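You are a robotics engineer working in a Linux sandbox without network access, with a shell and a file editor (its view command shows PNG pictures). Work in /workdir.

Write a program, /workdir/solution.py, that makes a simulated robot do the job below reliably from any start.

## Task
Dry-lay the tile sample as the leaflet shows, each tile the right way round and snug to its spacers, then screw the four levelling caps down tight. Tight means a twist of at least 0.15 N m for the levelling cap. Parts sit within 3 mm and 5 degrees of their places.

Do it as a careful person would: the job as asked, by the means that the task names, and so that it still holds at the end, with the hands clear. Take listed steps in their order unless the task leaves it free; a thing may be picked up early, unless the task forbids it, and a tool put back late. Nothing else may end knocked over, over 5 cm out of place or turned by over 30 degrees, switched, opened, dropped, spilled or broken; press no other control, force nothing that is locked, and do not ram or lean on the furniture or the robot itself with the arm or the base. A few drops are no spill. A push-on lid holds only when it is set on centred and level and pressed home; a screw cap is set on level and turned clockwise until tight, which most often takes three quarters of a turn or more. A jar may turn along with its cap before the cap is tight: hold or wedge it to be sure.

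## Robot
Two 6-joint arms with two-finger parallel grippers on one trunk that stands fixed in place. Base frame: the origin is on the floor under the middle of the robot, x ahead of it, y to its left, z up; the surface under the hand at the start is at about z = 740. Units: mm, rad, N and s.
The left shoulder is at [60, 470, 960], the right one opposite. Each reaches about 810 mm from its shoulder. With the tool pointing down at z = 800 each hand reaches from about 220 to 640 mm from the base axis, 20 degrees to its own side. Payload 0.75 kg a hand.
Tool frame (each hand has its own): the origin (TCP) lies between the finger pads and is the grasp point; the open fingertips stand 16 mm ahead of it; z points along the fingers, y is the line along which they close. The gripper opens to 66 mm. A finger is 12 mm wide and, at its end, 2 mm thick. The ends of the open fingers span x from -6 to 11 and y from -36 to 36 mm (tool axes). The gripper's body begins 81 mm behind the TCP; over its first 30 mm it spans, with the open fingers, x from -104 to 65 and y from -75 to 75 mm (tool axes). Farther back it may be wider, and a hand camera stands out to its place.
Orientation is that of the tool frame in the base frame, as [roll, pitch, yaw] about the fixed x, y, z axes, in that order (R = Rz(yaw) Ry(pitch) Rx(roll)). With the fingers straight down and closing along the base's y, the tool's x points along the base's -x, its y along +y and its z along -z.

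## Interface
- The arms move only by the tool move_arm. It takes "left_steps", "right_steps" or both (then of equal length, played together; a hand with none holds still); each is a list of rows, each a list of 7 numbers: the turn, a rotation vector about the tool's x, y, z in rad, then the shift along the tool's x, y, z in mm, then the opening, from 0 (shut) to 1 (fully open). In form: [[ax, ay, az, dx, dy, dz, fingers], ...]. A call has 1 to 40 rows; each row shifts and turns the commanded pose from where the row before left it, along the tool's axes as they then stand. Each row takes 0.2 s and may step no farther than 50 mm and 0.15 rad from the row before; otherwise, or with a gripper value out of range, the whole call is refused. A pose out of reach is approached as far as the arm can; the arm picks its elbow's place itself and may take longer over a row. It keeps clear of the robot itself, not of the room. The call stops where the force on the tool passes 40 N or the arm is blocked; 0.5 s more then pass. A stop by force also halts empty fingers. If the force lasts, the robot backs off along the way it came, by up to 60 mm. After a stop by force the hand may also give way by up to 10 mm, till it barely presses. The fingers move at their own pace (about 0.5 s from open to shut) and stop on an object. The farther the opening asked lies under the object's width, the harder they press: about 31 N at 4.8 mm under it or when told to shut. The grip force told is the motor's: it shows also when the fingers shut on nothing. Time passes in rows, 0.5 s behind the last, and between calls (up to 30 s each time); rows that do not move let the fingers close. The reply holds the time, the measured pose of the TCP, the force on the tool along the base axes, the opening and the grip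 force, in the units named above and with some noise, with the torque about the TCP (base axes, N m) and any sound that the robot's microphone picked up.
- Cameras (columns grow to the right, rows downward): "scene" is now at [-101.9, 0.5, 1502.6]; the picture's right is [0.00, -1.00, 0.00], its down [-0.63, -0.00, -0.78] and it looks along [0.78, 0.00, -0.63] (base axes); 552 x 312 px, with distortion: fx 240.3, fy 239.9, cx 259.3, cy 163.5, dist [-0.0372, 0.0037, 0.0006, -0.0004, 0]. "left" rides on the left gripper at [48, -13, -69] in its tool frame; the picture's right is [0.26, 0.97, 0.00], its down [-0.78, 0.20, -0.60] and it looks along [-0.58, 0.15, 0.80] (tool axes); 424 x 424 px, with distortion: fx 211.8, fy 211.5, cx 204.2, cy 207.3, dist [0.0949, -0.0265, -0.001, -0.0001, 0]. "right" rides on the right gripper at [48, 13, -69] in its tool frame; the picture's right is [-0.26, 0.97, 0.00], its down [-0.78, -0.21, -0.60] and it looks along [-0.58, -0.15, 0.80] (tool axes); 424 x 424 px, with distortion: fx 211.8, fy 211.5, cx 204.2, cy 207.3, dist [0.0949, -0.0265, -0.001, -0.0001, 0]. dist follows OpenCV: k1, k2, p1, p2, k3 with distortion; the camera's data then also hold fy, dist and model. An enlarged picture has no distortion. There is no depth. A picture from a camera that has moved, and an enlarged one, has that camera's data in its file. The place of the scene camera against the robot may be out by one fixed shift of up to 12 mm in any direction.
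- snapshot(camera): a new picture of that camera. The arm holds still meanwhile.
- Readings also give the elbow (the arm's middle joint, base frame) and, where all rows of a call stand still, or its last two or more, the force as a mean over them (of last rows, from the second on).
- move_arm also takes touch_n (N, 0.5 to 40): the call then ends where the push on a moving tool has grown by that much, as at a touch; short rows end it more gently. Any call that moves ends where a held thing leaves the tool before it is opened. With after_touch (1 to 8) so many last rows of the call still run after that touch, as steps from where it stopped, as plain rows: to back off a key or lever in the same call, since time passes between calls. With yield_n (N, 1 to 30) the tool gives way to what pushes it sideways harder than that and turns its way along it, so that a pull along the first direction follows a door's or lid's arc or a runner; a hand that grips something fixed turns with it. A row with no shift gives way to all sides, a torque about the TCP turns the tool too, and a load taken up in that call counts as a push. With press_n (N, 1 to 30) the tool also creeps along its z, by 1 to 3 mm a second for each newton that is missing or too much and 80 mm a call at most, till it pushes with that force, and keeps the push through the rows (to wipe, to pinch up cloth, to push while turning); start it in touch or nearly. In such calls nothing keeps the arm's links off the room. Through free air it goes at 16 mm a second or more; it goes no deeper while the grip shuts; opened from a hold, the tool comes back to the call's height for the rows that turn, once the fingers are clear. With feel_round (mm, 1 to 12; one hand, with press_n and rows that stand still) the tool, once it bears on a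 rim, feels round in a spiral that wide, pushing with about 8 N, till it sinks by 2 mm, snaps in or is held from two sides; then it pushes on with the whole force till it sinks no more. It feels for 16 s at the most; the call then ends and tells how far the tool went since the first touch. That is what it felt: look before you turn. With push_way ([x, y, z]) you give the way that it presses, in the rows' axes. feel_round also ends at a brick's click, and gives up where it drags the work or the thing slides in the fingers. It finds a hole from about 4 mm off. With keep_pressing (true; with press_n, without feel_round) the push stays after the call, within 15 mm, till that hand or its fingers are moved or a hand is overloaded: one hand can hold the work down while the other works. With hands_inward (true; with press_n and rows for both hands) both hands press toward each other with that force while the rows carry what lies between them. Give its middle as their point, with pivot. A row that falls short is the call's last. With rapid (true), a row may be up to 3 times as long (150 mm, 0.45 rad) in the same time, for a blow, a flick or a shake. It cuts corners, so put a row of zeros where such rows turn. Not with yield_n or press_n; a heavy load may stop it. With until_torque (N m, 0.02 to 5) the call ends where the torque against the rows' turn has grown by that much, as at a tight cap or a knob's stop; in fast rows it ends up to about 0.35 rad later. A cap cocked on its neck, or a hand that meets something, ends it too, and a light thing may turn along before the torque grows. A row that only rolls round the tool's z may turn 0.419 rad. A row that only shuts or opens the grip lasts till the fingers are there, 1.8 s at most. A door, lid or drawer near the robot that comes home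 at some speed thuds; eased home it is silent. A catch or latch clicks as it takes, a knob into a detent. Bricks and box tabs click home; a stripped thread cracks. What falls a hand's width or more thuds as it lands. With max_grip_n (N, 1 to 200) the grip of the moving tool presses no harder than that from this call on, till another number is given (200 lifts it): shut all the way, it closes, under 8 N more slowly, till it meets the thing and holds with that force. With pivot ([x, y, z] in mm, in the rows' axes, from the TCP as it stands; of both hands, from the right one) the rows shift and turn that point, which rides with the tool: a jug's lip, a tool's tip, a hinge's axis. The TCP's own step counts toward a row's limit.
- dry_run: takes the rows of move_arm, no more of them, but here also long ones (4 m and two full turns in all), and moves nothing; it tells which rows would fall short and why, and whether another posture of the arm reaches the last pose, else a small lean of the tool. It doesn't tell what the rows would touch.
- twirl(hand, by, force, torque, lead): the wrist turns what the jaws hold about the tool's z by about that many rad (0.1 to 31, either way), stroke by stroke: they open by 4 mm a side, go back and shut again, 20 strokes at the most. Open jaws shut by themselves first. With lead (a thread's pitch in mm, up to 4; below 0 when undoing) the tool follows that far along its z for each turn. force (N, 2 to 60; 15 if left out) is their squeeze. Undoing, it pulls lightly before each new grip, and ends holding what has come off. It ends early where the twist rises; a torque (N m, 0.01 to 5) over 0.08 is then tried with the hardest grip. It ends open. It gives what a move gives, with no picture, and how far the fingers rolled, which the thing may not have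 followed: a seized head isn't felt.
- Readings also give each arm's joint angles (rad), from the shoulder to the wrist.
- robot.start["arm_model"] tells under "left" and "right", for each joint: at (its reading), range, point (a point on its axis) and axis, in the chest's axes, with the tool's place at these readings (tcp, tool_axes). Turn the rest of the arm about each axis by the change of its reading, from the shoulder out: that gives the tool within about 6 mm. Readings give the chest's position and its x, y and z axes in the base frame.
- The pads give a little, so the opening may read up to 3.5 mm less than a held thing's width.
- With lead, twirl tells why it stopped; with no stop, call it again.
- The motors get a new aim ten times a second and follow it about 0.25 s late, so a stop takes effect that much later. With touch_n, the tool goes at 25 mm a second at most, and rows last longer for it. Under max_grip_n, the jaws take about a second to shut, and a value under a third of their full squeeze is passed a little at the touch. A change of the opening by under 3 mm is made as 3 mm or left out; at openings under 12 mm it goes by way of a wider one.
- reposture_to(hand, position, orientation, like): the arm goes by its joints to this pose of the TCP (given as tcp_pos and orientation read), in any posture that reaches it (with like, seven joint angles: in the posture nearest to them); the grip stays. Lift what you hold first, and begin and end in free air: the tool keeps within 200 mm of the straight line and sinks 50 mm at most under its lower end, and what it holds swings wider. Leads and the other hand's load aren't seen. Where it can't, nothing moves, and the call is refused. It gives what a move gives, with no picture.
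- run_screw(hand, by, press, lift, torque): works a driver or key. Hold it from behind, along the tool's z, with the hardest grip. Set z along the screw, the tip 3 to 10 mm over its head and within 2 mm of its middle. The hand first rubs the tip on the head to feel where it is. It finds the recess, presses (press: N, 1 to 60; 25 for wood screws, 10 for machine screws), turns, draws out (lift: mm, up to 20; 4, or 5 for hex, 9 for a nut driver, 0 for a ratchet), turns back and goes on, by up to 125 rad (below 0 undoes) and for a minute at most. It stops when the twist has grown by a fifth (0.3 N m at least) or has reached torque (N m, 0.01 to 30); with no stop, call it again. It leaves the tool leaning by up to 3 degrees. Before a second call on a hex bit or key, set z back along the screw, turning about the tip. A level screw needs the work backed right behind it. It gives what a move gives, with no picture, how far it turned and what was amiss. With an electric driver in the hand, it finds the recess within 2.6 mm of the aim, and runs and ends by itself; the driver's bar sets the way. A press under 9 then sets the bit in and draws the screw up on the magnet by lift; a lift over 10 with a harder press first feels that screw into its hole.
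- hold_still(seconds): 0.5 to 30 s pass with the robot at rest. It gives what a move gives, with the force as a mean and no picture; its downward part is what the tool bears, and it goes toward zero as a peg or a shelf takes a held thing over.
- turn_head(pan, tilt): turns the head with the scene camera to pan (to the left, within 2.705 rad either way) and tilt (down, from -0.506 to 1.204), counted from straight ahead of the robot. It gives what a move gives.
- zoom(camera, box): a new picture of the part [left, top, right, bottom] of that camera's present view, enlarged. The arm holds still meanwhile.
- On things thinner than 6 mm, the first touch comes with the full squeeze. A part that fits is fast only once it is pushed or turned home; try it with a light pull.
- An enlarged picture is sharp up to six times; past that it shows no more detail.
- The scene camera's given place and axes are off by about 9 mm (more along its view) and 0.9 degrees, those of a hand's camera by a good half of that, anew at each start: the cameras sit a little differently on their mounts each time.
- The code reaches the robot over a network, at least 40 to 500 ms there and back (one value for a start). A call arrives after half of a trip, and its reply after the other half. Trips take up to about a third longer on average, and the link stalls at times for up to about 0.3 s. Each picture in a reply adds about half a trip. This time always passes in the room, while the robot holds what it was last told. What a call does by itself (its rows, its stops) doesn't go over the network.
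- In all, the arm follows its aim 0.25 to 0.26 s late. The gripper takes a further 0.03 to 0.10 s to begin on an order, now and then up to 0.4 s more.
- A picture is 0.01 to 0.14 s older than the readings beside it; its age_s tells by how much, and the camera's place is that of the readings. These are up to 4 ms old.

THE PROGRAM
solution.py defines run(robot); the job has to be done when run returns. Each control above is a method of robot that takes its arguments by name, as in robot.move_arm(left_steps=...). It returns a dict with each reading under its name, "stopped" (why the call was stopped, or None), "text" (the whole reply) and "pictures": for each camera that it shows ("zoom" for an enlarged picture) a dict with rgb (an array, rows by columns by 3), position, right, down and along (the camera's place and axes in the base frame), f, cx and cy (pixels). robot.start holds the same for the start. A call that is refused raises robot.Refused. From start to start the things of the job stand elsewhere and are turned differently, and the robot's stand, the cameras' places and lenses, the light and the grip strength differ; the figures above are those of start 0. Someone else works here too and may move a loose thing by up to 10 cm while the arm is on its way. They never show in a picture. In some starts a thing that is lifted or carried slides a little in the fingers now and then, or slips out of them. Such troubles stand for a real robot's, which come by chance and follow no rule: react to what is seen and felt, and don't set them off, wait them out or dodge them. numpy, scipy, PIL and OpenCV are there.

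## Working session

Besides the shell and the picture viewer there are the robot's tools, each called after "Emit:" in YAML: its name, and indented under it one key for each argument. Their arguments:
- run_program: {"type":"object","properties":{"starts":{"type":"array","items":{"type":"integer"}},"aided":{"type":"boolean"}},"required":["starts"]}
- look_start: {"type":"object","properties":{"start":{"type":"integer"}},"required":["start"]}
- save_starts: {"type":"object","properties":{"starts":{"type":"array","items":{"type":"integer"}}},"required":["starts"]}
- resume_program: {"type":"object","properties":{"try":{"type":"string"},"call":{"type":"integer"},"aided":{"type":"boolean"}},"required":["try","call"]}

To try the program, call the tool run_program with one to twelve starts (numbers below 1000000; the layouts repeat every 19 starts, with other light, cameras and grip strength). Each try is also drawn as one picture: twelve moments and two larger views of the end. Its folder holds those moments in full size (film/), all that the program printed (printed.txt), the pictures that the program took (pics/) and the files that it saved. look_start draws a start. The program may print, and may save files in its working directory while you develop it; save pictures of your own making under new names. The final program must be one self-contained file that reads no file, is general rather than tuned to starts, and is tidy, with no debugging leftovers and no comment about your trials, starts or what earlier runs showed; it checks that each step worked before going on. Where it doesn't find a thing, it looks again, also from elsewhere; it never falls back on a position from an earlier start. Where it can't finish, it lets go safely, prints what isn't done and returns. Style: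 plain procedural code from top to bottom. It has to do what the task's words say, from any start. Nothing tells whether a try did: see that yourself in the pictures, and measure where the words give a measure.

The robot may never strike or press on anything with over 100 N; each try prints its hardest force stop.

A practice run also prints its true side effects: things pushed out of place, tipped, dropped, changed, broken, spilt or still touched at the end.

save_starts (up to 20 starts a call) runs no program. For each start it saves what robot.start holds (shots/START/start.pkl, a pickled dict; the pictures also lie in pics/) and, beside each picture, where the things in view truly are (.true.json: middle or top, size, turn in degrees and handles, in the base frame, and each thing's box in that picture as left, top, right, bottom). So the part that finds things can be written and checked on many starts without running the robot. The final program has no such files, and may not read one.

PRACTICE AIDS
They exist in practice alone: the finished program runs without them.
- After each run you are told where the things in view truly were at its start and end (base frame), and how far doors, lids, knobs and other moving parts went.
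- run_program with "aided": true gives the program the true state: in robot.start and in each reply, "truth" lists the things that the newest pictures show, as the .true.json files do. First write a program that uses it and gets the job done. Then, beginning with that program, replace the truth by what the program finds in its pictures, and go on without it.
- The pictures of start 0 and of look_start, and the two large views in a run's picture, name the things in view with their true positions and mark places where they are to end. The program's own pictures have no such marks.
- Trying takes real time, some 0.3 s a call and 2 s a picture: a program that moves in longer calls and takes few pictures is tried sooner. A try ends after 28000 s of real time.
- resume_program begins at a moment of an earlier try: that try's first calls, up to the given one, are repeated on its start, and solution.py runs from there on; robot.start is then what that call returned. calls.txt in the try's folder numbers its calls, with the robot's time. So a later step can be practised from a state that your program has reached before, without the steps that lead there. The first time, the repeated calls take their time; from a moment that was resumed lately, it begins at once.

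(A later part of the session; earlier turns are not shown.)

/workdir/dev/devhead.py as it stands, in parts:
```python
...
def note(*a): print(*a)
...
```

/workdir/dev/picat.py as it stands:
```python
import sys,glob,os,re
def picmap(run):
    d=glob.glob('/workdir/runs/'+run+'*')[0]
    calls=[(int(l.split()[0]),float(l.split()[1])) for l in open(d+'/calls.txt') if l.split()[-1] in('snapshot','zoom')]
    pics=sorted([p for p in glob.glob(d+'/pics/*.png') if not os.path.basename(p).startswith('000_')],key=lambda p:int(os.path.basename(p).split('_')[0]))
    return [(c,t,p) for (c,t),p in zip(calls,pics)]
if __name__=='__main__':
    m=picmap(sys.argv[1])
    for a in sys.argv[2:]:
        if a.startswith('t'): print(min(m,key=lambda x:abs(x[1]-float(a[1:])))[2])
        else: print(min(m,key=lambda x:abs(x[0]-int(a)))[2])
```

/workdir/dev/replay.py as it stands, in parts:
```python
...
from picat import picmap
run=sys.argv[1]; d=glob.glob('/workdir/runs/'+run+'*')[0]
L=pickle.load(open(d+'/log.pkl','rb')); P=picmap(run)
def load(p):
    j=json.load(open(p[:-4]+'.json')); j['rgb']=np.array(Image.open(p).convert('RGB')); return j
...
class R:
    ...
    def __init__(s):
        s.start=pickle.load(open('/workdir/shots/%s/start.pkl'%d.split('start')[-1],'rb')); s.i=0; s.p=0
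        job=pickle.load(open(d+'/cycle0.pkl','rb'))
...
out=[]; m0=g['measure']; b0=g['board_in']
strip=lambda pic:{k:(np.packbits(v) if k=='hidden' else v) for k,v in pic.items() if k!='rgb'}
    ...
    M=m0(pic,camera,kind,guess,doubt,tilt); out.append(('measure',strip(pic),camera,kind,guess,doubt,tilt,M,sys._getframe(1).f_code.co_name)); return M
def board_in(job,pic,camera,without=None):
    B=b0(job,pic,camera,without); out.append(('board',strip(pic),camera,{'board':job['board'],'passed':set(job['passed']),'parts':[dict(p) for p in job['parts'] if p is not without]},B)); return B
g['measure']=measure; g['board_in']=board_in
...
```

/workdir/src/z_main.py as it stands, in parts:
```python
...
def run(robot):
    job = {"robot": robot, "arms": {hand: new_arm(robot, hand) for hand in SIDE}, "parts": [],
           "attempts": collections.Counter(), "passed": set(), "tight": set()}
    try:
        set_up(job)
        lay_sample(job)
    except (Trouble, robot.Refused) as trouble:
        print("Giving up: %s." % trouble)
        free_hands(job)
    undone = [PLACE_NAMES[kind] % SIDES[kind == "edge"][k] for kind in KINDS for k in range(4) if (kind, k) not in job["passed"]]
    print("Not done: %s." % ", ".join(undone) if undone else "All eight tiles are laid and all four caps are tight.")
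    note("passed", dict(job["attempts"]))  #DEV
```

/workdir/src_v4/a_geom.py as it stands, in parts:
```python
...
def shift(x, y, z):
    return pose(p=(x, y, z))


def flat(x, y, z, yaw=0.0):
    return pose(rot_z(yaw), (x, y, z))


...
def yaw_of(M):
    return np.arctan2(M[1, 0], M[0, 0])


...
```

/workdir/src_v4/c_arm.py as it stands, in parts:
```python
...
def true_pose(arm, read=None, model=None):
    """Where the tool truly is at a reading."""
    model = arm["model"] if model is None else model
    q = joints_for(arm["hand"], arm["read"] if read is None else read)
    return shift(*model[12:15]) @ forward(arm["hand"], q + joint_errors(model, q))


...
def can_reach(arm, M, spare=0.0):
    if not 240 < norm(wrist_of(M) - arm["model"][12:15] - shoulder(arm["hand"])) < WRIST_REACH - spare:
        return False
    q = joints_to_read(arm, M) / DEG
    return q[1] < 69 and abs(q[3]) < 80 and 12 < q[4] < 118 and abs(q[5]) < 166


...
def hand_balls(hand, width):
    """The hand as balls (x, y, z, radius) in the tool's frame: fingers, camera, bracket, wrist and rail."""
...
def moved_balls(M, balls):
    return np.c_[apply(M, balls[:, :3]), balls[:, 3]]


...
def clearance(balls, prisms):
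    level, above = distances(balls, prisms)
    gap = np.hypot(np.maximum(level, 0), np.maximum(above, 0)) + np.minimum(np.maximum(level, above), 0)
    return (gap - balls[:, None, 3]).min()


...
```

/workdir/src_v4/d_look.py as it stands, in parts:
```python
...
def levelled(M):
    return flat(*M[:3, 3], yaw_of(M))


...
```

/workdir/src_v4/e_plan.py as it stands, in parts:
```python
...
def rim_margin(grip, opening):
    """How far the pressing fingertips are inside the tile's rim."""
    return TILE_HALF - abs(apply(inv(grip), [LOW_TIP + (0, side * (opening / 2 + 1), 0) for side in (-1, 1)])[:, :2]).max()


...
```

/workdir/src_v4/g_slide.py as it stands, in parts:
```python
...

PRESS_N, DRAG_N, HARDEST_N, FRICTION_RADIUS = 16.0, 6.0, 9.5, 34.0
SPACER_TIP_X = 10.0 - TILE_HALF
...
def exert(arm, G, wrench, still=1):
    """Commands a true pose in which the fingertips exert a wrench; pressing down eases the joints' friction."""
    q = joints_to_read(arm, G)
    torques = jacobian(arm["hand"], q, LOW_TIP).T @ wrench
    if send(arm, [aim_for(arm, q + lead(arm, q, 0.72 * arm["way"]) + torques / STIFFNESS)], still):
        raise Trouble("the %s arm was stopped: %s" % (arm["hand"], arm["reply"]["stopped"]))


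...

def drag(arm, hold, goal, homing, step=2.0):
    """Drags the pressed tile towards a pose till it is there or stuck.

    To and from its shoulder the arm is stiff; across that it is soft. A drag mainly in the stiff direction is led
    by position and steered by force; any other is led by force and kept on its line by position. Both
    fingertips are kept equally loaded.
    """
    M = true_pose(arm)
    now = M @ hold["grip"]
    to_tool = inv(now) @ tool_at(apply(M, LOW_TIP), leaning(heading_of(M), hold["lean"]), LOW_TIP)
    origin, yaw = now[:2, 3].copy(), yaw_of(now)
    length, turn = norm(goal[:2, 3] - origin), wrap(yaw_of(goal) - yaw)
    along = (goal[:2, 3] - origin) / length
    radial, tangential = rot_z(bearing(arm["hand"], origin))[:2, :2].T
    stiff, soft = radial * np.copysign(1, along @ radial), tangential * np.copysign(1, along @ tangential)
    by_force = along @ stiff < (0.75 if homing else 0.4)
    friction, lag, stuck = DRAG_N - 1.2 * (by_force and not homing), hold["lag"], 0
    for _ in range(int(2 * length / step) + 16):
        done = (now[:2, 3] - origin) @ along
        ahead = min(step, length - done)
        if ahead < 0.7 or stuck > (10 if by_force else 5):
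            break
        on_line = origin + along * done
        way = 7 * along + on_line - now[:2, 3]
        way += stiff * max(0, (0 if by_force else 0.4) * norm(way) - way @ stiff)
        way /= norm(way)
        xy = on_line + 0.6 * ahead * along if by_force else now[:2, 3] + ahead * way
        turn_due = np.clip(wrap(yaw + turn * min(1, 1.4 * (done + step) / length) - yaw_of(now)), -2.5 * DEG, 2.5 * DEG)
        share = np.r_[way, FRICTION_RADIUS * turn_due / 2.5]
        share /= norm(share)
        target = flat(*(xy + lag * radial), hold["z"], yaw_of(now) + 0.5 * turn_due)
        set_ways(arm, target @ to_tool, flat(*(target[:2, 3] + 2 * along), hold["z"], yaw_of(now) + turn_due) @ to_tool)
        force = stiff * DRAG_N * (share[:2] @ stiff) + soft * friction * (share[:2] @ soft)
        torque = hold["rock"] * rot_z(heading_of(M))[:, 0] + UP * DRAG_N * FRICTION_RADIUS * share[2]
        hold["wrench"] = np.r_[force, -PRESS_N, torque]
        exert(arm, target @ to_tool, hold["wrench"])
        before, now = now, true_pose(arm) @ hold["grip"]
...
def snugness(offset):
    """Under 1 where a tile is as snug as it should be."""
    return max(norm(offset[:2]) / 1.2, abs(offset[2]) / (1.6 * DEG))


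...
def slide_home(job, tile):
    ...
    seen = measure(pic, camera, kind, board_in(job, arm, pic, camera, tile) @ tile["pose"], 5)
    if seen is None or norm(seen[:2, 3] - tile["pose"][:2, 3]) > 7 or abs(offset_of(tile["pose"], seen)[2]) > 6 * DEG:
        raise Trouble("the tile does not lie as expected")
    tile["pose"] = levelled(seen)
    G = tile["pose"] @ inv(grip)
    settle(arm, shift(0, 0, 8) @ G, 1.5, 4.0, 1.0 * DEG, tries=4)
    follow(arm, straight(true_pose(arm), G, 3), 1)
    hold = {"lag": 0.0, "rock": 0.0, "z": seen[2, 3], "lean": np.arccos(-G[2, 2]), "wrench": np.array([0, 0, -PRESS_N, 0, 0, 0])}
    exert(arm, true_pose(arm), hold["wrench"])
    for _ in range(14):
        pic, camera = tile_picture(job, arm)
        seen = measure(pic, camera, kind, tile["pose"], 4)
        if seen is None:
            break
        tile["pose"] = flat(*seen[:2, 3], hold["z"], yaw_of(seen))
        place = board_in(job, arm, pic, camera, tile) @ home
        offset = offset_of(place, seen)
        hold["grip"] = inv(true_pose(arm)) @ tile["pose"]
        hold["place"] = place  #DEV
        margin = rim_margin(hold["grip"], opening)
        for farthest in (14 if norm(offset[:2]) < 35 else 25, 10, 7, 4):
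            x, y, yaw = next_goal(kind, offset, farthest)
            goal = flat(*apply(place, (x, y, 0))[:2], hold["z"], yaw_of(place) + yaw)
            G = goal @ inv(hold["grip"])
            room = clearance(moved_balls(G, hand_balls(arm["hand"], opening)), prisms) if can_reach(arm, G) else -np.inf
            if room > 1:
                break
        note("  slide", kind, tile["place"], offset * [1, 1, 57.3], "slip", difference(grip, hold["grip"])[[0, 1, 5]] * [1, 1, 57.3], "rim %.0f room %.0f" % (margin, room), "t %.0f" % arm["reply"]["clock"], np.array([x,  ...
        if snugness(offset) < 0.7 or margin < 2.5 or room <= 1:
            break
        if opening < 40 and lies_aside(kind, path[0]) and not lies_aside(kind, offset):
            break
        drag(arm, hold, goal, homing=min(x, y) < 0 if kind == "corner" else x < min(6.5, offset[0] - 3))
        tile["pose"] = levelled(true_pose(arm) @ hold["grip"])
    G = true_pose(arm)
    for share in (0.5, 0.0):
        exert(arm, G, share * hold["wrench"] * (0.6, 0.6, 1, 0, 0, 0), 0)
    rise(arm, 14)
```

View /workdir/t.png

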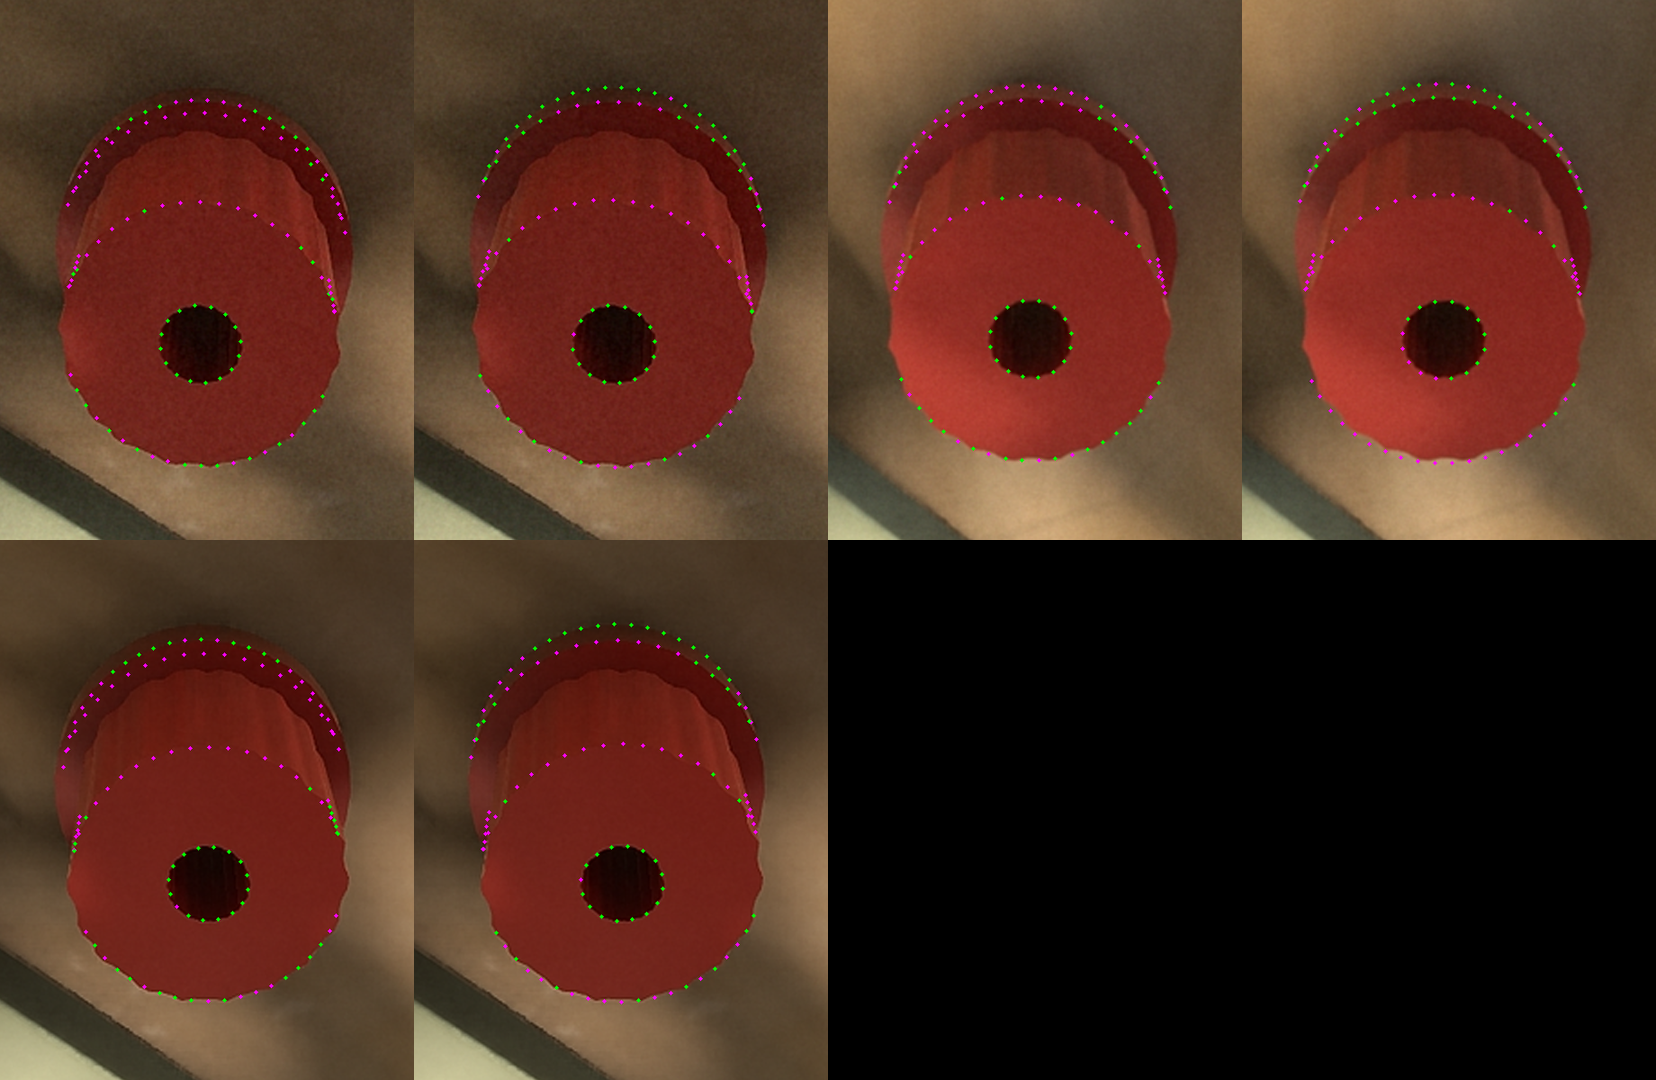

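```bash
cd /workdir && nproc && python3 - <<'E'
s=open('dev/replay.py').read()
s=s.replace("""def board_in(job,pic,camera,without=None):
    B=b0(job,pic,camera,without); out.append(('board',strip(pic),camera,{'board':job['board'],'passed':set(job['passed']),'parts':[dict(p) for p in job['parts'] if p is not without]},B)); return B""",
"""def board_in(job,arm,pic,camera,without=None):
    D0=arm['displaced']; B=b0(job,arm,pic,camera,without); out.append(('board',strip(pic),camera,{'board':job['board'],'displaced':D0,'passed':set(job['passed']),'parts':[dict(p) for p in job['parts'] if p is not without]},B)); return B""")
s=s.replace("s.start=pickle.load(open('/workdir/shots/%s/start.pkl'%d.split('start')[-1],'rb'))","s.start=pickle.load(open('/workdir/shots/%s/start.pkl'%d.split('start')[-1],'rb'))")
s=s.replace("d=glob.glob('/workdir/runs/'+run+'*')[0]","d='/workdir/runs/'+run")
open('dev/replay.py','w').write(s)
s=open('dev/picat.py').read()
s=s.replace("d=glob.glob('/workdir/runs/'+run+'*')[0]","d=sorted(glob.glob('/workdir/runs/'+run+'*'))[0]")
open('dev/picat.py','w').write(s)
E
mkdir -p /tmp/rp; cd /tmp/rp; for r in 035_start18 035_start13 035_start16 035_start2 035_start4 035_start9 034_start3 034_start6 034_start8 035_start5 035_start10; do (OMP_NUM_THREADS=1 timeout 500 python3 /workdir/dev/replay.py $r > $r.txt 2>&1 &) ; done; sleep 240; ls -la /workdir/dev/ds_*; tail -qn1 *.txt | cut -c1-150
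```

```text
2
-rw-r--r-- 1 agent agent 4324276 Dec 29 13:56 /workdir/dev/ds_032_start0.pkl
-rw-r--r-- 1 agent agent 3383857 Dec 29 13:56 /workdir/dev/ds_032_start7.pkl
     at [0.73 0.02 0.51] lag 0.1 fr 8.5 F [-13.25  -6.31  20.6 ]  measure edge share 1.00  go right [ 494.34 -212.03  761.9 ]     at [ 3.32 -0.7   0.5
```

```bash
cd /workdir && grep -h RES runs/036_start13/printed.txt runs/036_start10/printed.txt runs/037_start5/printed.txt runs/037_start10/printed.txt| cut -c1-130; ls -la dev/ds_*; ps aux | grep replay | wc -l
```

```text
RES base 6.9/6.6(F -15 20) -8.0/-8.1(F 13 12) 8.1/8.1(F -14 19) -7.9/-7.7(F 14 13)
RES N8 6.9/6.9(F -13 11) -5.1/-6.4(F 12 4) 5.8/6.2(F -12 10) -5.0/-6.1(F 12 4)
RES N24 8.4/8.3(F -18 27) -6.8/-7.0(F 22 21) 7.1/7.2(F -18 27) -7.0/-6.7(F 22 22)
RES lean12 5.8/5.5(F -16 19) -6.6/-6.5(F 16 13) 6.9/6.8(F -18 19) -6.3/-6.9(F 16 13)
RES lean0 6.2/6.4(F -19 19) -6.2/-6.4(F 18 14) 5.8/5.5(F -20 20) -6.4/-6.2(F 19 14)
RES lean45 out of reach
RES shut 7.7/7.8(F -15 19) -7.2/-7.0(F 15 13) 8.5/7.8(F -15 19) -8.2/-7.9(F 14 13)
RES inner 6.9/6.5(F -15 15) -6.1/-6.7(F 12 8) 7.6/7.9(F -15 16) -6.8/-7.7(F 13 8)
RES outer 6.1/6.2(F -14 16) -6.9/-7.7(F 13 9) 7.3/7.6(F -14 16) -7.1/-7.7(F 13 9)
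RES base 7.3/7.3(F -16 20) -6.3/-6.6(F 14 14) 6.8/6.7(F -15 20) -6.2/-6.3(F 15 14)
RES base out of reach
RES N8 out of reach
RES N24 out of reach
RES lean12 0.8/6.7(F -15 20) -1.6/-6.7(F 13 15) 7.2/7.0(F -15 20) -1.3/-6.8(F 13 14)
RES lean0 5.4/7.7(F -17 21) -4.7/-4.2(F 14 15) 5.5/5.0(F -17 21) -5.9/-5.7(F 15 14)
RES lean45 out of reach
RES shut out of reach
RES inner 0.3/6.0(F -14 15) -0.2/-6.7(F 10 8) 0.3/7.2(F -13 16) -0.3/-6.9(F 10 8)
RES outer out of reach
RES base out of reach
RES q [28.64 49.44 70.8   0.79 28.83 -4.88]
RES base 0.8/7.8(F -15 19) -1.3/-8.1(F 15 14) 4.0/8.6(F -15 20) -3.0/-9.0(F 14 13) z 0.1
RES q [  31.02   49.28   71.07  -13.17   30.05 -160.38]
RES flip30 0.6/6.3(F -14 18) -2.5/-9.1(F 14 13) 2.3/8.7(F -14 18) -2.9/-9.3(F 14 12) z -1.7
RES q [  31.     48.98   71.79  -13.34   29.65 -160.19]
RES flip30 N8 0.5/8.0(F -13 10) -0.3/-7.8(F 13 3) 1.0/8.1(F -13 9) -0.3/-7.3(F 12 4) z -1.8
RES q [  31.69   46.77   80.    -28.96   17.28 -144.49]
RES flip38 0.5/6.4(F -13 14) -1.9/-8.4(F 11 7) 1.2/8.1(F -12 13) -1.1/-8.3(F 12 8) z -2.4
RES q [35.62 46.35 76.91 -1.99 25.78  3.24]
RES base 0.7/4.8(F -15 20) -0.9/-7.7(F 14 14) 0.8/8.1(F -15 20) -1.6/-7.8(F 15 13) z 0.2
RES q [  38.06   46.28   77.08  -16.91   27.61 -151.05]
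RES flip30 2.1/7.2(F -15 17) -1.8/-8.1(F 14 12) 3.4/7.9(F -15 18) -2.9/-8.7(F 14 12) z -3.1
RES q [  38.06   46.45   76.57  -16.72   27.94 -151.27]
RES flip30 N8 0.3/6.1(F -13 9) -0.9/-6.4(F 12 4) 0.4/7.9(F -14 9) -1.3/-8.2(F 11 3) z -2.6
RES q [  38.86   44.15   85.15  -36.88   16.13 -130.93]
RES flip38 1.9/6.3(F -13 13) -1.1/-6.4(F 11 7) 1.5/6.5(F -13 12) -1.5/-8.2(F 11 6) z -3.0
-rw-r--r-- 1 agent agent 4324276 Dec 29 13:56 dev/ds_032_start0.pkl
-rw-r--r-- 1 agent agent 3383857 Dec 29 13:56 dev/ds_032_start7.pkl
23
```

```bash
cd /workdir && pkill -f replay.py; cd /tmp/rp; (for r in 035_start18 035_start13 035_start9; do OMP_NUM_THREADS=1 python3 /workdir/dev/replay.py $r > $r.txt 2>&1; done > /dev/null 2>&1 &); cd /workdir; grep -h RES runs/038_start5/printed.txt runs/038_start10/printed.txt| cut -c1-130 | head -24; grep -E "  slide|     at|press plan" runs/035_start10/printed.txt | head -60 | cut -c1-150
```

```text
RES N16 1.8/7.5(F -15 20) -3.1/-8.9(F 14 13) 2.9/7.6(F -16 21) -2.6/-8.0(F 14 13) z 0.8
RES N22 2.3/5.5(F -19 26) -3.4/-7.6(F 21 20) 3.8/8.0(F -17 26) -1.9/-7.5(F 21 19) z 0.9
RES N27 0.9/3.8(F -21 31) -1.0/-5.2(F 26 25) 0.9/5.9(F -21 31) -0.7/-6.2(F 27 25) z 0.2
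RES N22 1row 0.8/3.6(F -18 25) -7.0/-7.7(F 20 20) 7.4/7.6(F -18 26) -5.8/-6.5(F 17 18) z 0.6
RES N22 5rows 2.4/6.7(F -18 25) -5.2/-7.8(F 22 20) 5.1/7.4(F -19 24) -3.5/-6.9(F 20 19) z 0.4
RES N22 30rows 1.0/6.0(F -19 25) -0.9/-7.7(F 18 20) 2.7/6.8(F -17 24) -1.7/-6.5(F 18 18) z 0.6
RES N22 shut 0.7/7.0(F -19 25) -2.0/-7.6(F 19 19) 2.1/6.7(F -18 25) -1.7/-7.2(F 20 19) z 0.9
RES N22 lean20 1.6/4.9(F -19 24) -4.6/-8.8(F 20 19) 3.6/7.7(F -18 23) -2.7/-7.7(F 20 19) z 0.6
RES N22 lean37 2.0/6.8(F -17 24) -2.4/-7.6(F 19 18) 2.3/7.5(F -17 25) -3.2/-8.1(F 19 18) z 0.3
RES side30 0.3/5.7(F -14 18) -0.4/-8.5(F 13 12) 0.5/8.8(F -14 18) -0.4/-9.2(F 13 12) z -0.1
RES side-30 0.8/6.1(F -14 18) -0.5/-7.6(F 14 11) 0.7/7.6(F -14 16) -0.7/-7.5(F 13 12) z 0.3
RES side37 out of reach
press plan right ((30, -6, 50, 0, 0), 0) cost 6.6
  slide edge 0 [ 16.25 -34.11   2.1 ] slip [-0.07  0.57  0.15] rim 6 room 17 t 196 [16.1  -9.11  2.43]
     at [ 16.29 -33.9    2.09] lag 0.6 fr 6.0 F [-9.98 -7.2  19.3 ] ur 0.61 P rock 26 87 roll -0.03
     at [ 16.26 -33.74   2.04] lag 1.3 fr 6.0 F [-14.7   -5.45  21.1 ] ur 0.60 P rock 24 -6 roll -0.03
     at [ 16.6  -33.27   1.66] lag 1.7 fr 6.1 F [-14.16  -6.37  20.1 ] ur 0.61 P rock 87 210 roll -0.09
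     at [ 16.99 -32.02   1.45] lag 1.7 fr 6.1 F [-14.44  -7.53  20.5 ] ur 0.57 P rock 143 187 roll -0.15
     at [ 17.14 -30.39   1.41] lag 1.7 fr 6.2 F [-14.58  -6.52  20.7 ] ur 0.52 P rock 150 23 roll -0.04
     at [ 17.38 -28.32   1.41] lag 1.4 fr 6.2 F [-14.71  -5.5   20.1 ] ur 0.50 P rock 162 40 roll -0.04
     at [ 17.47 -27.82   1.41] lag 1.8 fr 6.3 F [-14.35  -7.3   21.2 ] ur 0.47 P rock 198 119 roll -0.04
     at [ 17.43 -26.84   1.41] lag 2.0 fr 6.3 F [-13.77  -7.5   20.5 ] ur 0.46 P rock 228 101 roll -0.04
     at [ 17.52 -25.95   1.42] lag 2.1 fr 6.3 F [-14.86  -6.76  20.7 ] ur 0.46 P rock 253 83 roll -0.04
     at [ 17.84 -24.41   1.36] lag 2.0 fr 6.4 F [-14.39  -5.97  20.9 ] ur 0.45 P rock 114 -462 roll 0.06
     at [ 17.97 -23.37   1.75] lag 2.0 fr 6.4 F [-15.19  -7.11  21.  ] ur 0.41 P rock -7 -405 roll -0.44
     at [ 18.07 -22.29   2.15] lag 2.1 fr 6.5 F [-16.34  -7.08  22.4 ] ur 0.40 P rock -178 -568 roll -0.53
     at [ 17.76 -21.36   3.14] lag 2.3 fr 6.5 F [-15.8   -6.86  21.  ] ur 0.40 P rock -335 -525 roll -1.01
     at [ 17.75 -19.94   3.71] lag 2.3 fr 6.5 F [-7.07 -5.49 19.  ] ur 0.42 P rock -500 -626 roll -1.10
     at [ 17.76 -19.56   4.32] lag 2.7 fr 6.5 F [-16.75  -5.43  21.6 ] ur 0.42 P rock -500 -559 roll -1.43
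     at [ 18.23 -18.51   4.44] lag 2.6 fr 6.6 F [-16.87  -5.72  21.5 ] ur 0.41 P rock -500 -584 roll -1.53
     at [ 18.36 -17.99   4.56] lag 2.8 fr 6.7 F [-16.87  -6.35  22.8 ] ur 0.39 P rock -500 -528 roll -1.52
     at [ 18.66 -17.79   4.56] lag 3.0 fr 6.7 F [-18.32  -6.72  22.  ] ur 0.39 P rock -500 -536 roll -1.52
     at [ 19.3  -16.41   4.56] lag 2.7 fr 6.9 F [-16.83  -6.75  20.5 ] ur 0.39 P rock -500 -585 roll -1.52
     at [ 19.53 -15.1    4.56] lag 2.6 fr 6.9 F [-15.62  -6.17  21.3 ] ur 0.38 P rock -500 -525 roll -1.52
     at [ 19.82 -14.31   4.45] lag 2.6 fr 7.0 F [-15.19  -6.26  21.8 ] ur 0.38 P rock -500 -459 roll -1.52
     at [ 20.27 -13.23   4.45] lag 2.4 fr 7.1 F [-16.27  -6.79  21.2 ] ur 0.38 P rock -500 -451 roll -1.52
     at [ 20.31 -12.63   4.33] lag 2.6 fr 7.1 F [-15.71  -6.72  21.4 ] ur 0.37 P rock -500 -430 roll -1.53
     at [ 20.5  -12.23   4.33] lag 2.8 fr 7.2 F [-16.44  -7.29  21.2 ] ur 0.37 P rock -500 -408 roll -1.53
     at [ 20.5  -11.83   4.45] lag 3.1 fr 7.2 F [-10.94  -7.48  20.5 ] ur 0.37 P rock -500 -415 roll -1.52
     at [ 20.82 -10.12   4.4 ] lag 2.8 fr 7.3 F [-16.4   -6.39  20.7 ] ur 0.37 P rock -500 -610 roll -1.42
     at [21.3  -9.22  4.4 ] lag 2.5 fr 7.4 F [-16.37  -6.02  21.3 ] ur 0.37 P rock -500 -589 roll -1.42
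  slide edge 0 [ 18.43 -23.92   3.58] slip [ -3.89 -13.47  -0.64] rim -7 room 5 t 232 [17.33 -9.97  2.84]
press plan right ((35, -6, 50, 0, 0), 0) cost 2.4
  slide edge 0 [ 18.34 -23.41   3.68] slip [-0.58  0.26 -0.08] rim 6 room 18 t 262 [17.3  -9.45  2.85]
     at [ 18.89 -20.78   3.36] lag -0.6 fr 6.1 F [-8.55 -5.47 19.2 ] ur 0.56 P rock 3 11 roll -0.07
     at [ 18.97 -19.99   3.32] lag -0.3 fr 6.1 F [-9.01 -7.15 19.3 ] ur 0.47 P rock 28 83 roll -0.12
     at [ 19.07 -19.     3.2 ] lag -0.2 fr 6.2 F [-14.39  -8.1   21.1 ] ur 0.45 P rock 65 123 roll -0.13
     at [ 19.3  -18.38   2.72] lag -0.0 fr 6.2 F [-10.16  -7.12  19.7 ] ur 0.43 P rock 61 -11 roll -0.00
     at [ 19.34 -17.81   2.75] lag 0.2 fr 6.3 F [-14.91  -6.64  20.5 ] ur 0.40 P rock 83 71 roll -0.04
     at [ 19.46 -17.36   2.68] lag 0.5 fr 6.3 F [-15.49  -5.92  20.6 ] ur 0.40 P rock 90 25 roll -0.14
     at [ 19.62 -16.2    2.53] lag 0.4 fr 6.3 F [-14.08  -7.17  20.9 ] ur 0.40 P rock 78 -39 roll 0.04
     at [ 19.62 -15.71   2.53] lag 0.7 fr 6.4 F [-12.23  -7.24  19.6 ] ur 0.39 P rock 86 25 roll 0.04
     at [ 19.53 -15.42   2.41] lag 1.1 fr 6.4 F [-14.04  -7.57  20.2 ] ur 0.39 P rock 87 5 roll 0.04
     at [ 19.59 -14.92   2.53] lag 1.4 fr 6.4 F [-14.33  -8.24  21.4 ] ur 0.39 P rock 88 3 roll 0.04
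     at [ 19.38 -14.54   2.49] lag 1.8 fr 6.4 F [-13.36  -7.34  19.4 ] ur 0.39 P rock 88 1 roll -0.00
     at [ 19.86 -13.73   2.41] lag 1.8 fr 6.5 F [-13.27  -7.54  20.1 ] ur 0.39 P rock 97 28 roll 0.04
     at [ 20.05 -12.04   2.42] lag 1.5 fr 6.6 F [-14.49  -8.21  21.4 ] ur 0.38 P rock 103 19 roll 0.04
     at [ 19.5  -10.57   2.57] lag 1.7 fr 6.5 F [-12.9   -7.94  19.9 ] ur 0.38 P rock -1 -344 roll -0.29
     at [ 19.54 -10.11   2.9 ] lag 1.8 fr 6.6 F [-14.52  -7.39  20.8 ] ur 0.39 P rock -119 -396 roll -0.47
     at [19.46 -9.84  3.21] lag 1.9 fr 6.6 F [-9.   -7.89 19.  ] ur 0.39 P rock -254 -448 roll -0.61
  slide edge 0 [ 18.62 -16.63   3.82] slip [-1.75 -6.2   0.53] rim -0 room 4 t 284 [16.93 -3.5   2.5 ]
press plan right ((35, 0, 50, 0, 0), 0) cost 1.2
  slide edge 0 [ 19.31 -15.89   3.98] slip [-1.43 -0.91  0.01] rim 7 room 15 t 317 [17.01 -3.5   2.5 ]
     at [ 19.88 -14.28   3.33] lag -0.3 fr 6.1 F [-15.47  -6.93  21.4 ] ur 0.47 P rock 35 116 roll -0.03
     at [ 20.1  -13.26   3.19] lag -0.3 fr 6.2 F [-15.28  -7.46  20.9 ] ur 0.39 P rock 69 113 roll 0.02
     at [ 20.08 -13.     2.99] lag 0.1 fr 6.2 F [-10.9   -7.13  21.1 ] ur 0.39 P rock 107 128 roll -0.09
     at [ 20.14 -12.45   2.93] lag 0.3 fr 6.2 F [-13.28  -7.52  20.9 ] ur 0.39 P rock 38 -231 roll 0.06
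     at [ 20.09 -11.49   2.59] lag 0.4 fr 6.3 F [-14.31  -7.32  21.3 ] ur 0.39 P rock 69 105 roll -0.01
     at [ 20.09 -11.11   2.48] lag 0.7 fr 6.3 F [-14.44  -8.11  21.5 ] ur 0.38 P rock 99 100 roll -0.02
     at [ 20.09 -10.15   2.33] lag 0.8 fr 6.3 F [-14.16  -7.43  22.  ] ur 0.38 P rock 123 81 roll -0.06
     at [20.09 -9.91  2.48] lag 1.2 fr 6.3 F [-13.34  -7.84  20.1 ] ur 0.38 P rock 160 121 roll -0.01
     at [20.42 -8.91  2.18] lag 1.1 fr 6.4 F [-15.04  -8.    21.  ] ur 0.38 P rock 91 -229 roll 0.13
```

```bash
cd /workdir && cp -r src src_v5 && python3 - <<'E'
import re
p='src/g_slide.py'; s=open(p).read()
s=s.replace("def drag(arm, hold, goal, homing, step=2.0):","def drag(arm, hold, goal, homing):")
s=s.replace("""    friction, lag, stuck = DRAG_N - 1.2 * (by_force and not homing), hold["lag"], 0
    for _ in range(int(2 * length / step) + 16):""","""    friction, lag, stuck, step = DRAG_N - 1.2 * (by_force and not homing), hold["lag"], 0, STROKE
    for _ in range(int(2 * length / step) + 16):""")
s=s.replace("share = np.r_[way, FRICTION_RADIUS * turn_due / 2.5]","share = np.r_[way, FRICTION_RADIUS * turn_due / (0.5 + step)]")
s=s.replace("PRESS_N, DRAG_N, HARDEST_N, FRICTION_RADIUS = 16.0, 6.0, 9.5, 34.0","PRESS_N, DRAG_N, HARDEST_N, FRICTION_RADIUS, STROKE = 16.0, 6.0, 9.5, 34.0, 6.0")
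s=s.replace("""            room = clearance(moved_balls(G, hand_balls(arm["hand"], opening)), prisms) if can_reach(arm, G) else -np.inf
            if room > 1:
                break
""","""            room = clearance(moved_balls(G, hand_balls(arm["hand"], opening)), prisms) if can_reach(arm, G) else -np.inf
            lagging = shift(*(min(1, 0.1 + 1.3 * job["slip"]) * (tile["pose"] - goal)[:3, 3])) @ goal
            margin = min(rim_margin(hold["grip"], opening) - 1.5, rim_margin(inv(G) @ lagging, opening))
            if min(room, margin) > 1:
                break
""")
s=s.replace("""        margin = rim_margin(hold["grip"], opening)
        for farthest""","""        for farthest""")
s=s.replace("if snugness(offset) < 0.7 or margin < 2.5 or room <= 1:","if snugness(offset) < 0.7 or min(room, margin) <= 1:")
s=s.replace("""        tile["pose"] = flat(*seen[:2, 3], hold["z"], yaw_of(seen))
""","""        if dragged > 5:
            job["slip"] += 0.4 * (min(1, norm((seen - tile["pose"])[:2, 3]) / dragged) - job["slip"])
        if dragged: note("   dragged %.1f slipped %.1f est %.2f" % (dragged, norm((seen - tile["pose"])[:2, 3]), job["slip"]))  #DEV
        tile["pose"] = flat(*seen[:2, 3], hold["z"], yaw_of(seen))
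""")
s=s.replace("""    exert(arm, true_pose(arm), hold["wrench"])
    for _ in range(14):""","""    exert(arm, true_pose(arm), hold["wrench"])
    dragged = 0.0
    for _ in range(14):""")
s=s.replace("""        drag(arm, hold, goal, homing=min(x, y) < 0 if kind == "corner" else x < min(6.5, offset[0] - 3))
        tile["pose"] = levelled(true_pose(arm) @ hold["grip"])
""","""        homing = min(x, y) < 0 if kind == "corner" else x < min(6.5, offset[0] - 3)
        drag(arm, hold, goal, homing)
        tile["pose"] = levelled(true_pose(arm) @ hold["grip"])
        dragged = 0.0 if homing else norm((seen - tile["pose"])[:2, 3])
""")
open(p,'w').write(s)
p='src/z_main.py'; s=open(p).read()
s=s.replace('"passed": set(), "tight": set()}','"passed": set(), "tight": set(), "slip": 0.4}')
open(p,'w').write(s)
E
cat > dev/r3.py <<'E'
TRACE = True
KINDS = ("edge",)
ROUNDS = 16
_run = run
def run(robot):
    try:
        _run(robot)
    except Exception:
        import traceback; print(traceback.format_exc())
    finally:
        print("\n" * 3000)
E
./build.sh dev/r3.py; ls dev/ds_*
```

```text
dev/ds_032_start0.pkl
dev/ds_032_start7.pkl
```

Emit:
run_program:
  starts: [10,5,13]
  aided: true

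```text
start 10: the program ran to its end; ended at 1068 s after 603 calls; force stops 0; side effects: none; picture: runs/040_start10/film.png
truly, at the start (base frame, mm): edge tile middle [358.0, 186.0, 748.0], turned 146.0 degrees; corner tile middle [365.0, 330.0, 748.0], turned -38.0 degrees; edge tile middle [370.0, -387.0, 748.0], turned -30.0 degrees; corner tile middle [362.0, -235.0, 748.0], turned -108.0 degrees; edge tile middle [492.0, 328.0, 748.0], turned 78.0 degrees; corner tile middle [482.0, 198.0, 748.0], turned -108.0 degrees; edge tile middle [556.0, -254.0, 748.0], turned -111.0 degrees; corner tile middle [553.0, -380.0, 748.0], turned 130.0 degrees; levelling cap middle [611.0, 369.0, 754.0], turned 13.0 degrees; levelling cap middle [645.0, 209.0, 754.0], turned 16.0 degrees; levelling cap middle [635.0, -251.0, 754.0], turned 47.0 degrees; levelling cap middle [691.0, -322.0, 754.0], turned -20.0 degrees
truly, at the end (base frame, mm): edge tile middle [358.0, 186.0, 748.0], turned 146.0 degrees; corner tile middle [365.0, 330.0, 748.0], turned -38.0 degrees; edge tile middle [489.0, -96.0, 760.0], turned 178.0 degrees; corner tile middle [362.0, -235.0, 748.0], turned -108.0 degrees; edge tile middle [490.0, 32.0, 760.0], turned -1.0 degrees; corner tile middle [482.0, 198.0, 748.0], turned -108.0 degrees; edge tile middle [551.0, -30.0, 760.0], turned -89.0 degrees; corner tile middle [553.0, -380.0, 748.0], turned 130.0 degrees; levelling cap middle [611.0, 369.0, 754.0], turned 13.0 degrees; levelling cap middle [645.0, 209.0, 754.0], turned 16.0 degrees; leaflet middle [792.0, -56.0, 873.0], turned -89.0 degrees

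start 5: the program ran to its end; ended at 763 s after 517 calls; force stops 0; side effects: none; picture: runs/040_start5/film.png
truly, at the start (base frame, mm): edge tile middle [435.0, 120.0, 748.0], turned -44.0 degrees; corner tile middle [512.0, 308.0, 748.0], turned -91.0 degrees; edge tile middle [404.0, -504.0, 748.0], turned 77.0 degrees; corner tile middle [390.0, -330.0, 748.0], turned 35.0 degrees; edge tile middle [426.0, 215.0, 748.0], turned -172.0 degrees; corner tile middle [554.0, 162.0, 748.0], turned -5.0 degrees; edge tile middle [537.0, -331.0, 748.0], turned 60.0 degrees; corner tile middle [510.0, -451.0, 748.0], turned -154.0 degrees; levelling cap middle [607.0, 334.0, 754.0], turned -64.0 degrees; levelling cap middle [558.0, 84.0, 754.0], turned -37.0 degrees; levelling cap middle [663.0, -248.0, 754.0], turned 63.0 degrees; levelling cap middle [729.0, -368.0, 754.0], turned -161.0 degrees
truly, at the end (base frame, mm): edge tile middle [435.0, 120.0, 748.0], turned -44.0 degrees; corner tile middle [512.0, 308.0, 748.0], turned -91.0 degrees; edge tile middle [404.0, -504.0, 748.0], turned 77.0 degrees; corner tile middle [390.0, -330.0, 748.0], turned 35.0 degrees; edge tile middle [540.0, -19.0, 760.0], turned -1.0 degrees; corner tile middle [554.0, 162.0, 748.0], turned -5.0 degrees; edge tile middle [601.0, -80.0, 760.0], turned -89.0 degrees; corner tile middle [510.0, -451.0, 748.0], turned -154.0 degrees; levelling cap middle [607.0, 334.0, 754.0], turned -64.0 degrees; levelling cap middle [558.0, 84.0, 754.0], turned -37.0 degrees; levelling cap middle [729.0, -368.0, 754.0], turned -161.0 degrees; leaflet middle [815.0, -16.0, 873.0], turned -90.0 degrees

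start 13: the program ran to its end; ended at 518 s after 334 calls; force stops 0; side effects: none; picture: runs/040_start13/film.png
truly, at the start (base frame, mm): edge tile middle [398.0, 180.0, 748.0], turned -61.0 degrees; corner tile middle [425.0, 291.0, 748.0], turned 95.0 degrees; edge tile middle [384.0, -305.0, 748.0], turned 157.0 degrees; corner tile middle [399.0, -202.0, 748.0], turned -149.0 degrees; edge tile middle [525.0, 348.0, 748.0], turned 27.0 degrees; corner tile middle [531.0, 257.0, 748.0], turned 3.0 degrees; edge tile middle [493.0, -152.0, 748.0], turned 0.0 degrees; corner tile middle [544.0, -328.0, 748.0], turned -177.0 degrees; levelling cap middle [679.0, 316.0, 754.0], turned 133.0 degrees; levelling cap middle [661.0, 217.0, 754.0], turned -166.0 degrees; levelling cap middle [712.0, -140.0, 754.0], turned -179.0 degrees; levelling cap middle [620.0, -164.0, 754.0], turned 176.0 degrees
truly, at the end (base frame, mm): edge tile middle [540.0, 80.0, 760.0], turned 0.0 degrees; corner tile middle [425.0, 291.0, 748.0], turned 95.0 degrees; edge tile middle [540.0, -41.0, 760.0], turned 180.0 degrees; corner tile middle [399.0, -202.0, 748.0], turned -149.0 degrees; edge tile middle [601.0, 20.0, 760.0], turned -90.0 degrees; corner tile middle [531.0, 257.0, 748.0], turned 3.0 degrees; edge tile middle [479.0, 19.0, 760.0], turned 90.0 degrees; corner tile middle [544.0, -328.0, 748.0], turned -177.0 degrees; levelling cap middle [679.0, 316.0, 754.0], turned 133.0 degrees; levelling cap middle [661.0, 217.0, 754.0], turned -166.0 degrees; levelling cap middle [712.0, -140.0, 754.0], turned -179.0 degrees; levelling cap middle [620.0, -164.0, 754.0], turned 176.0 degrees
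```

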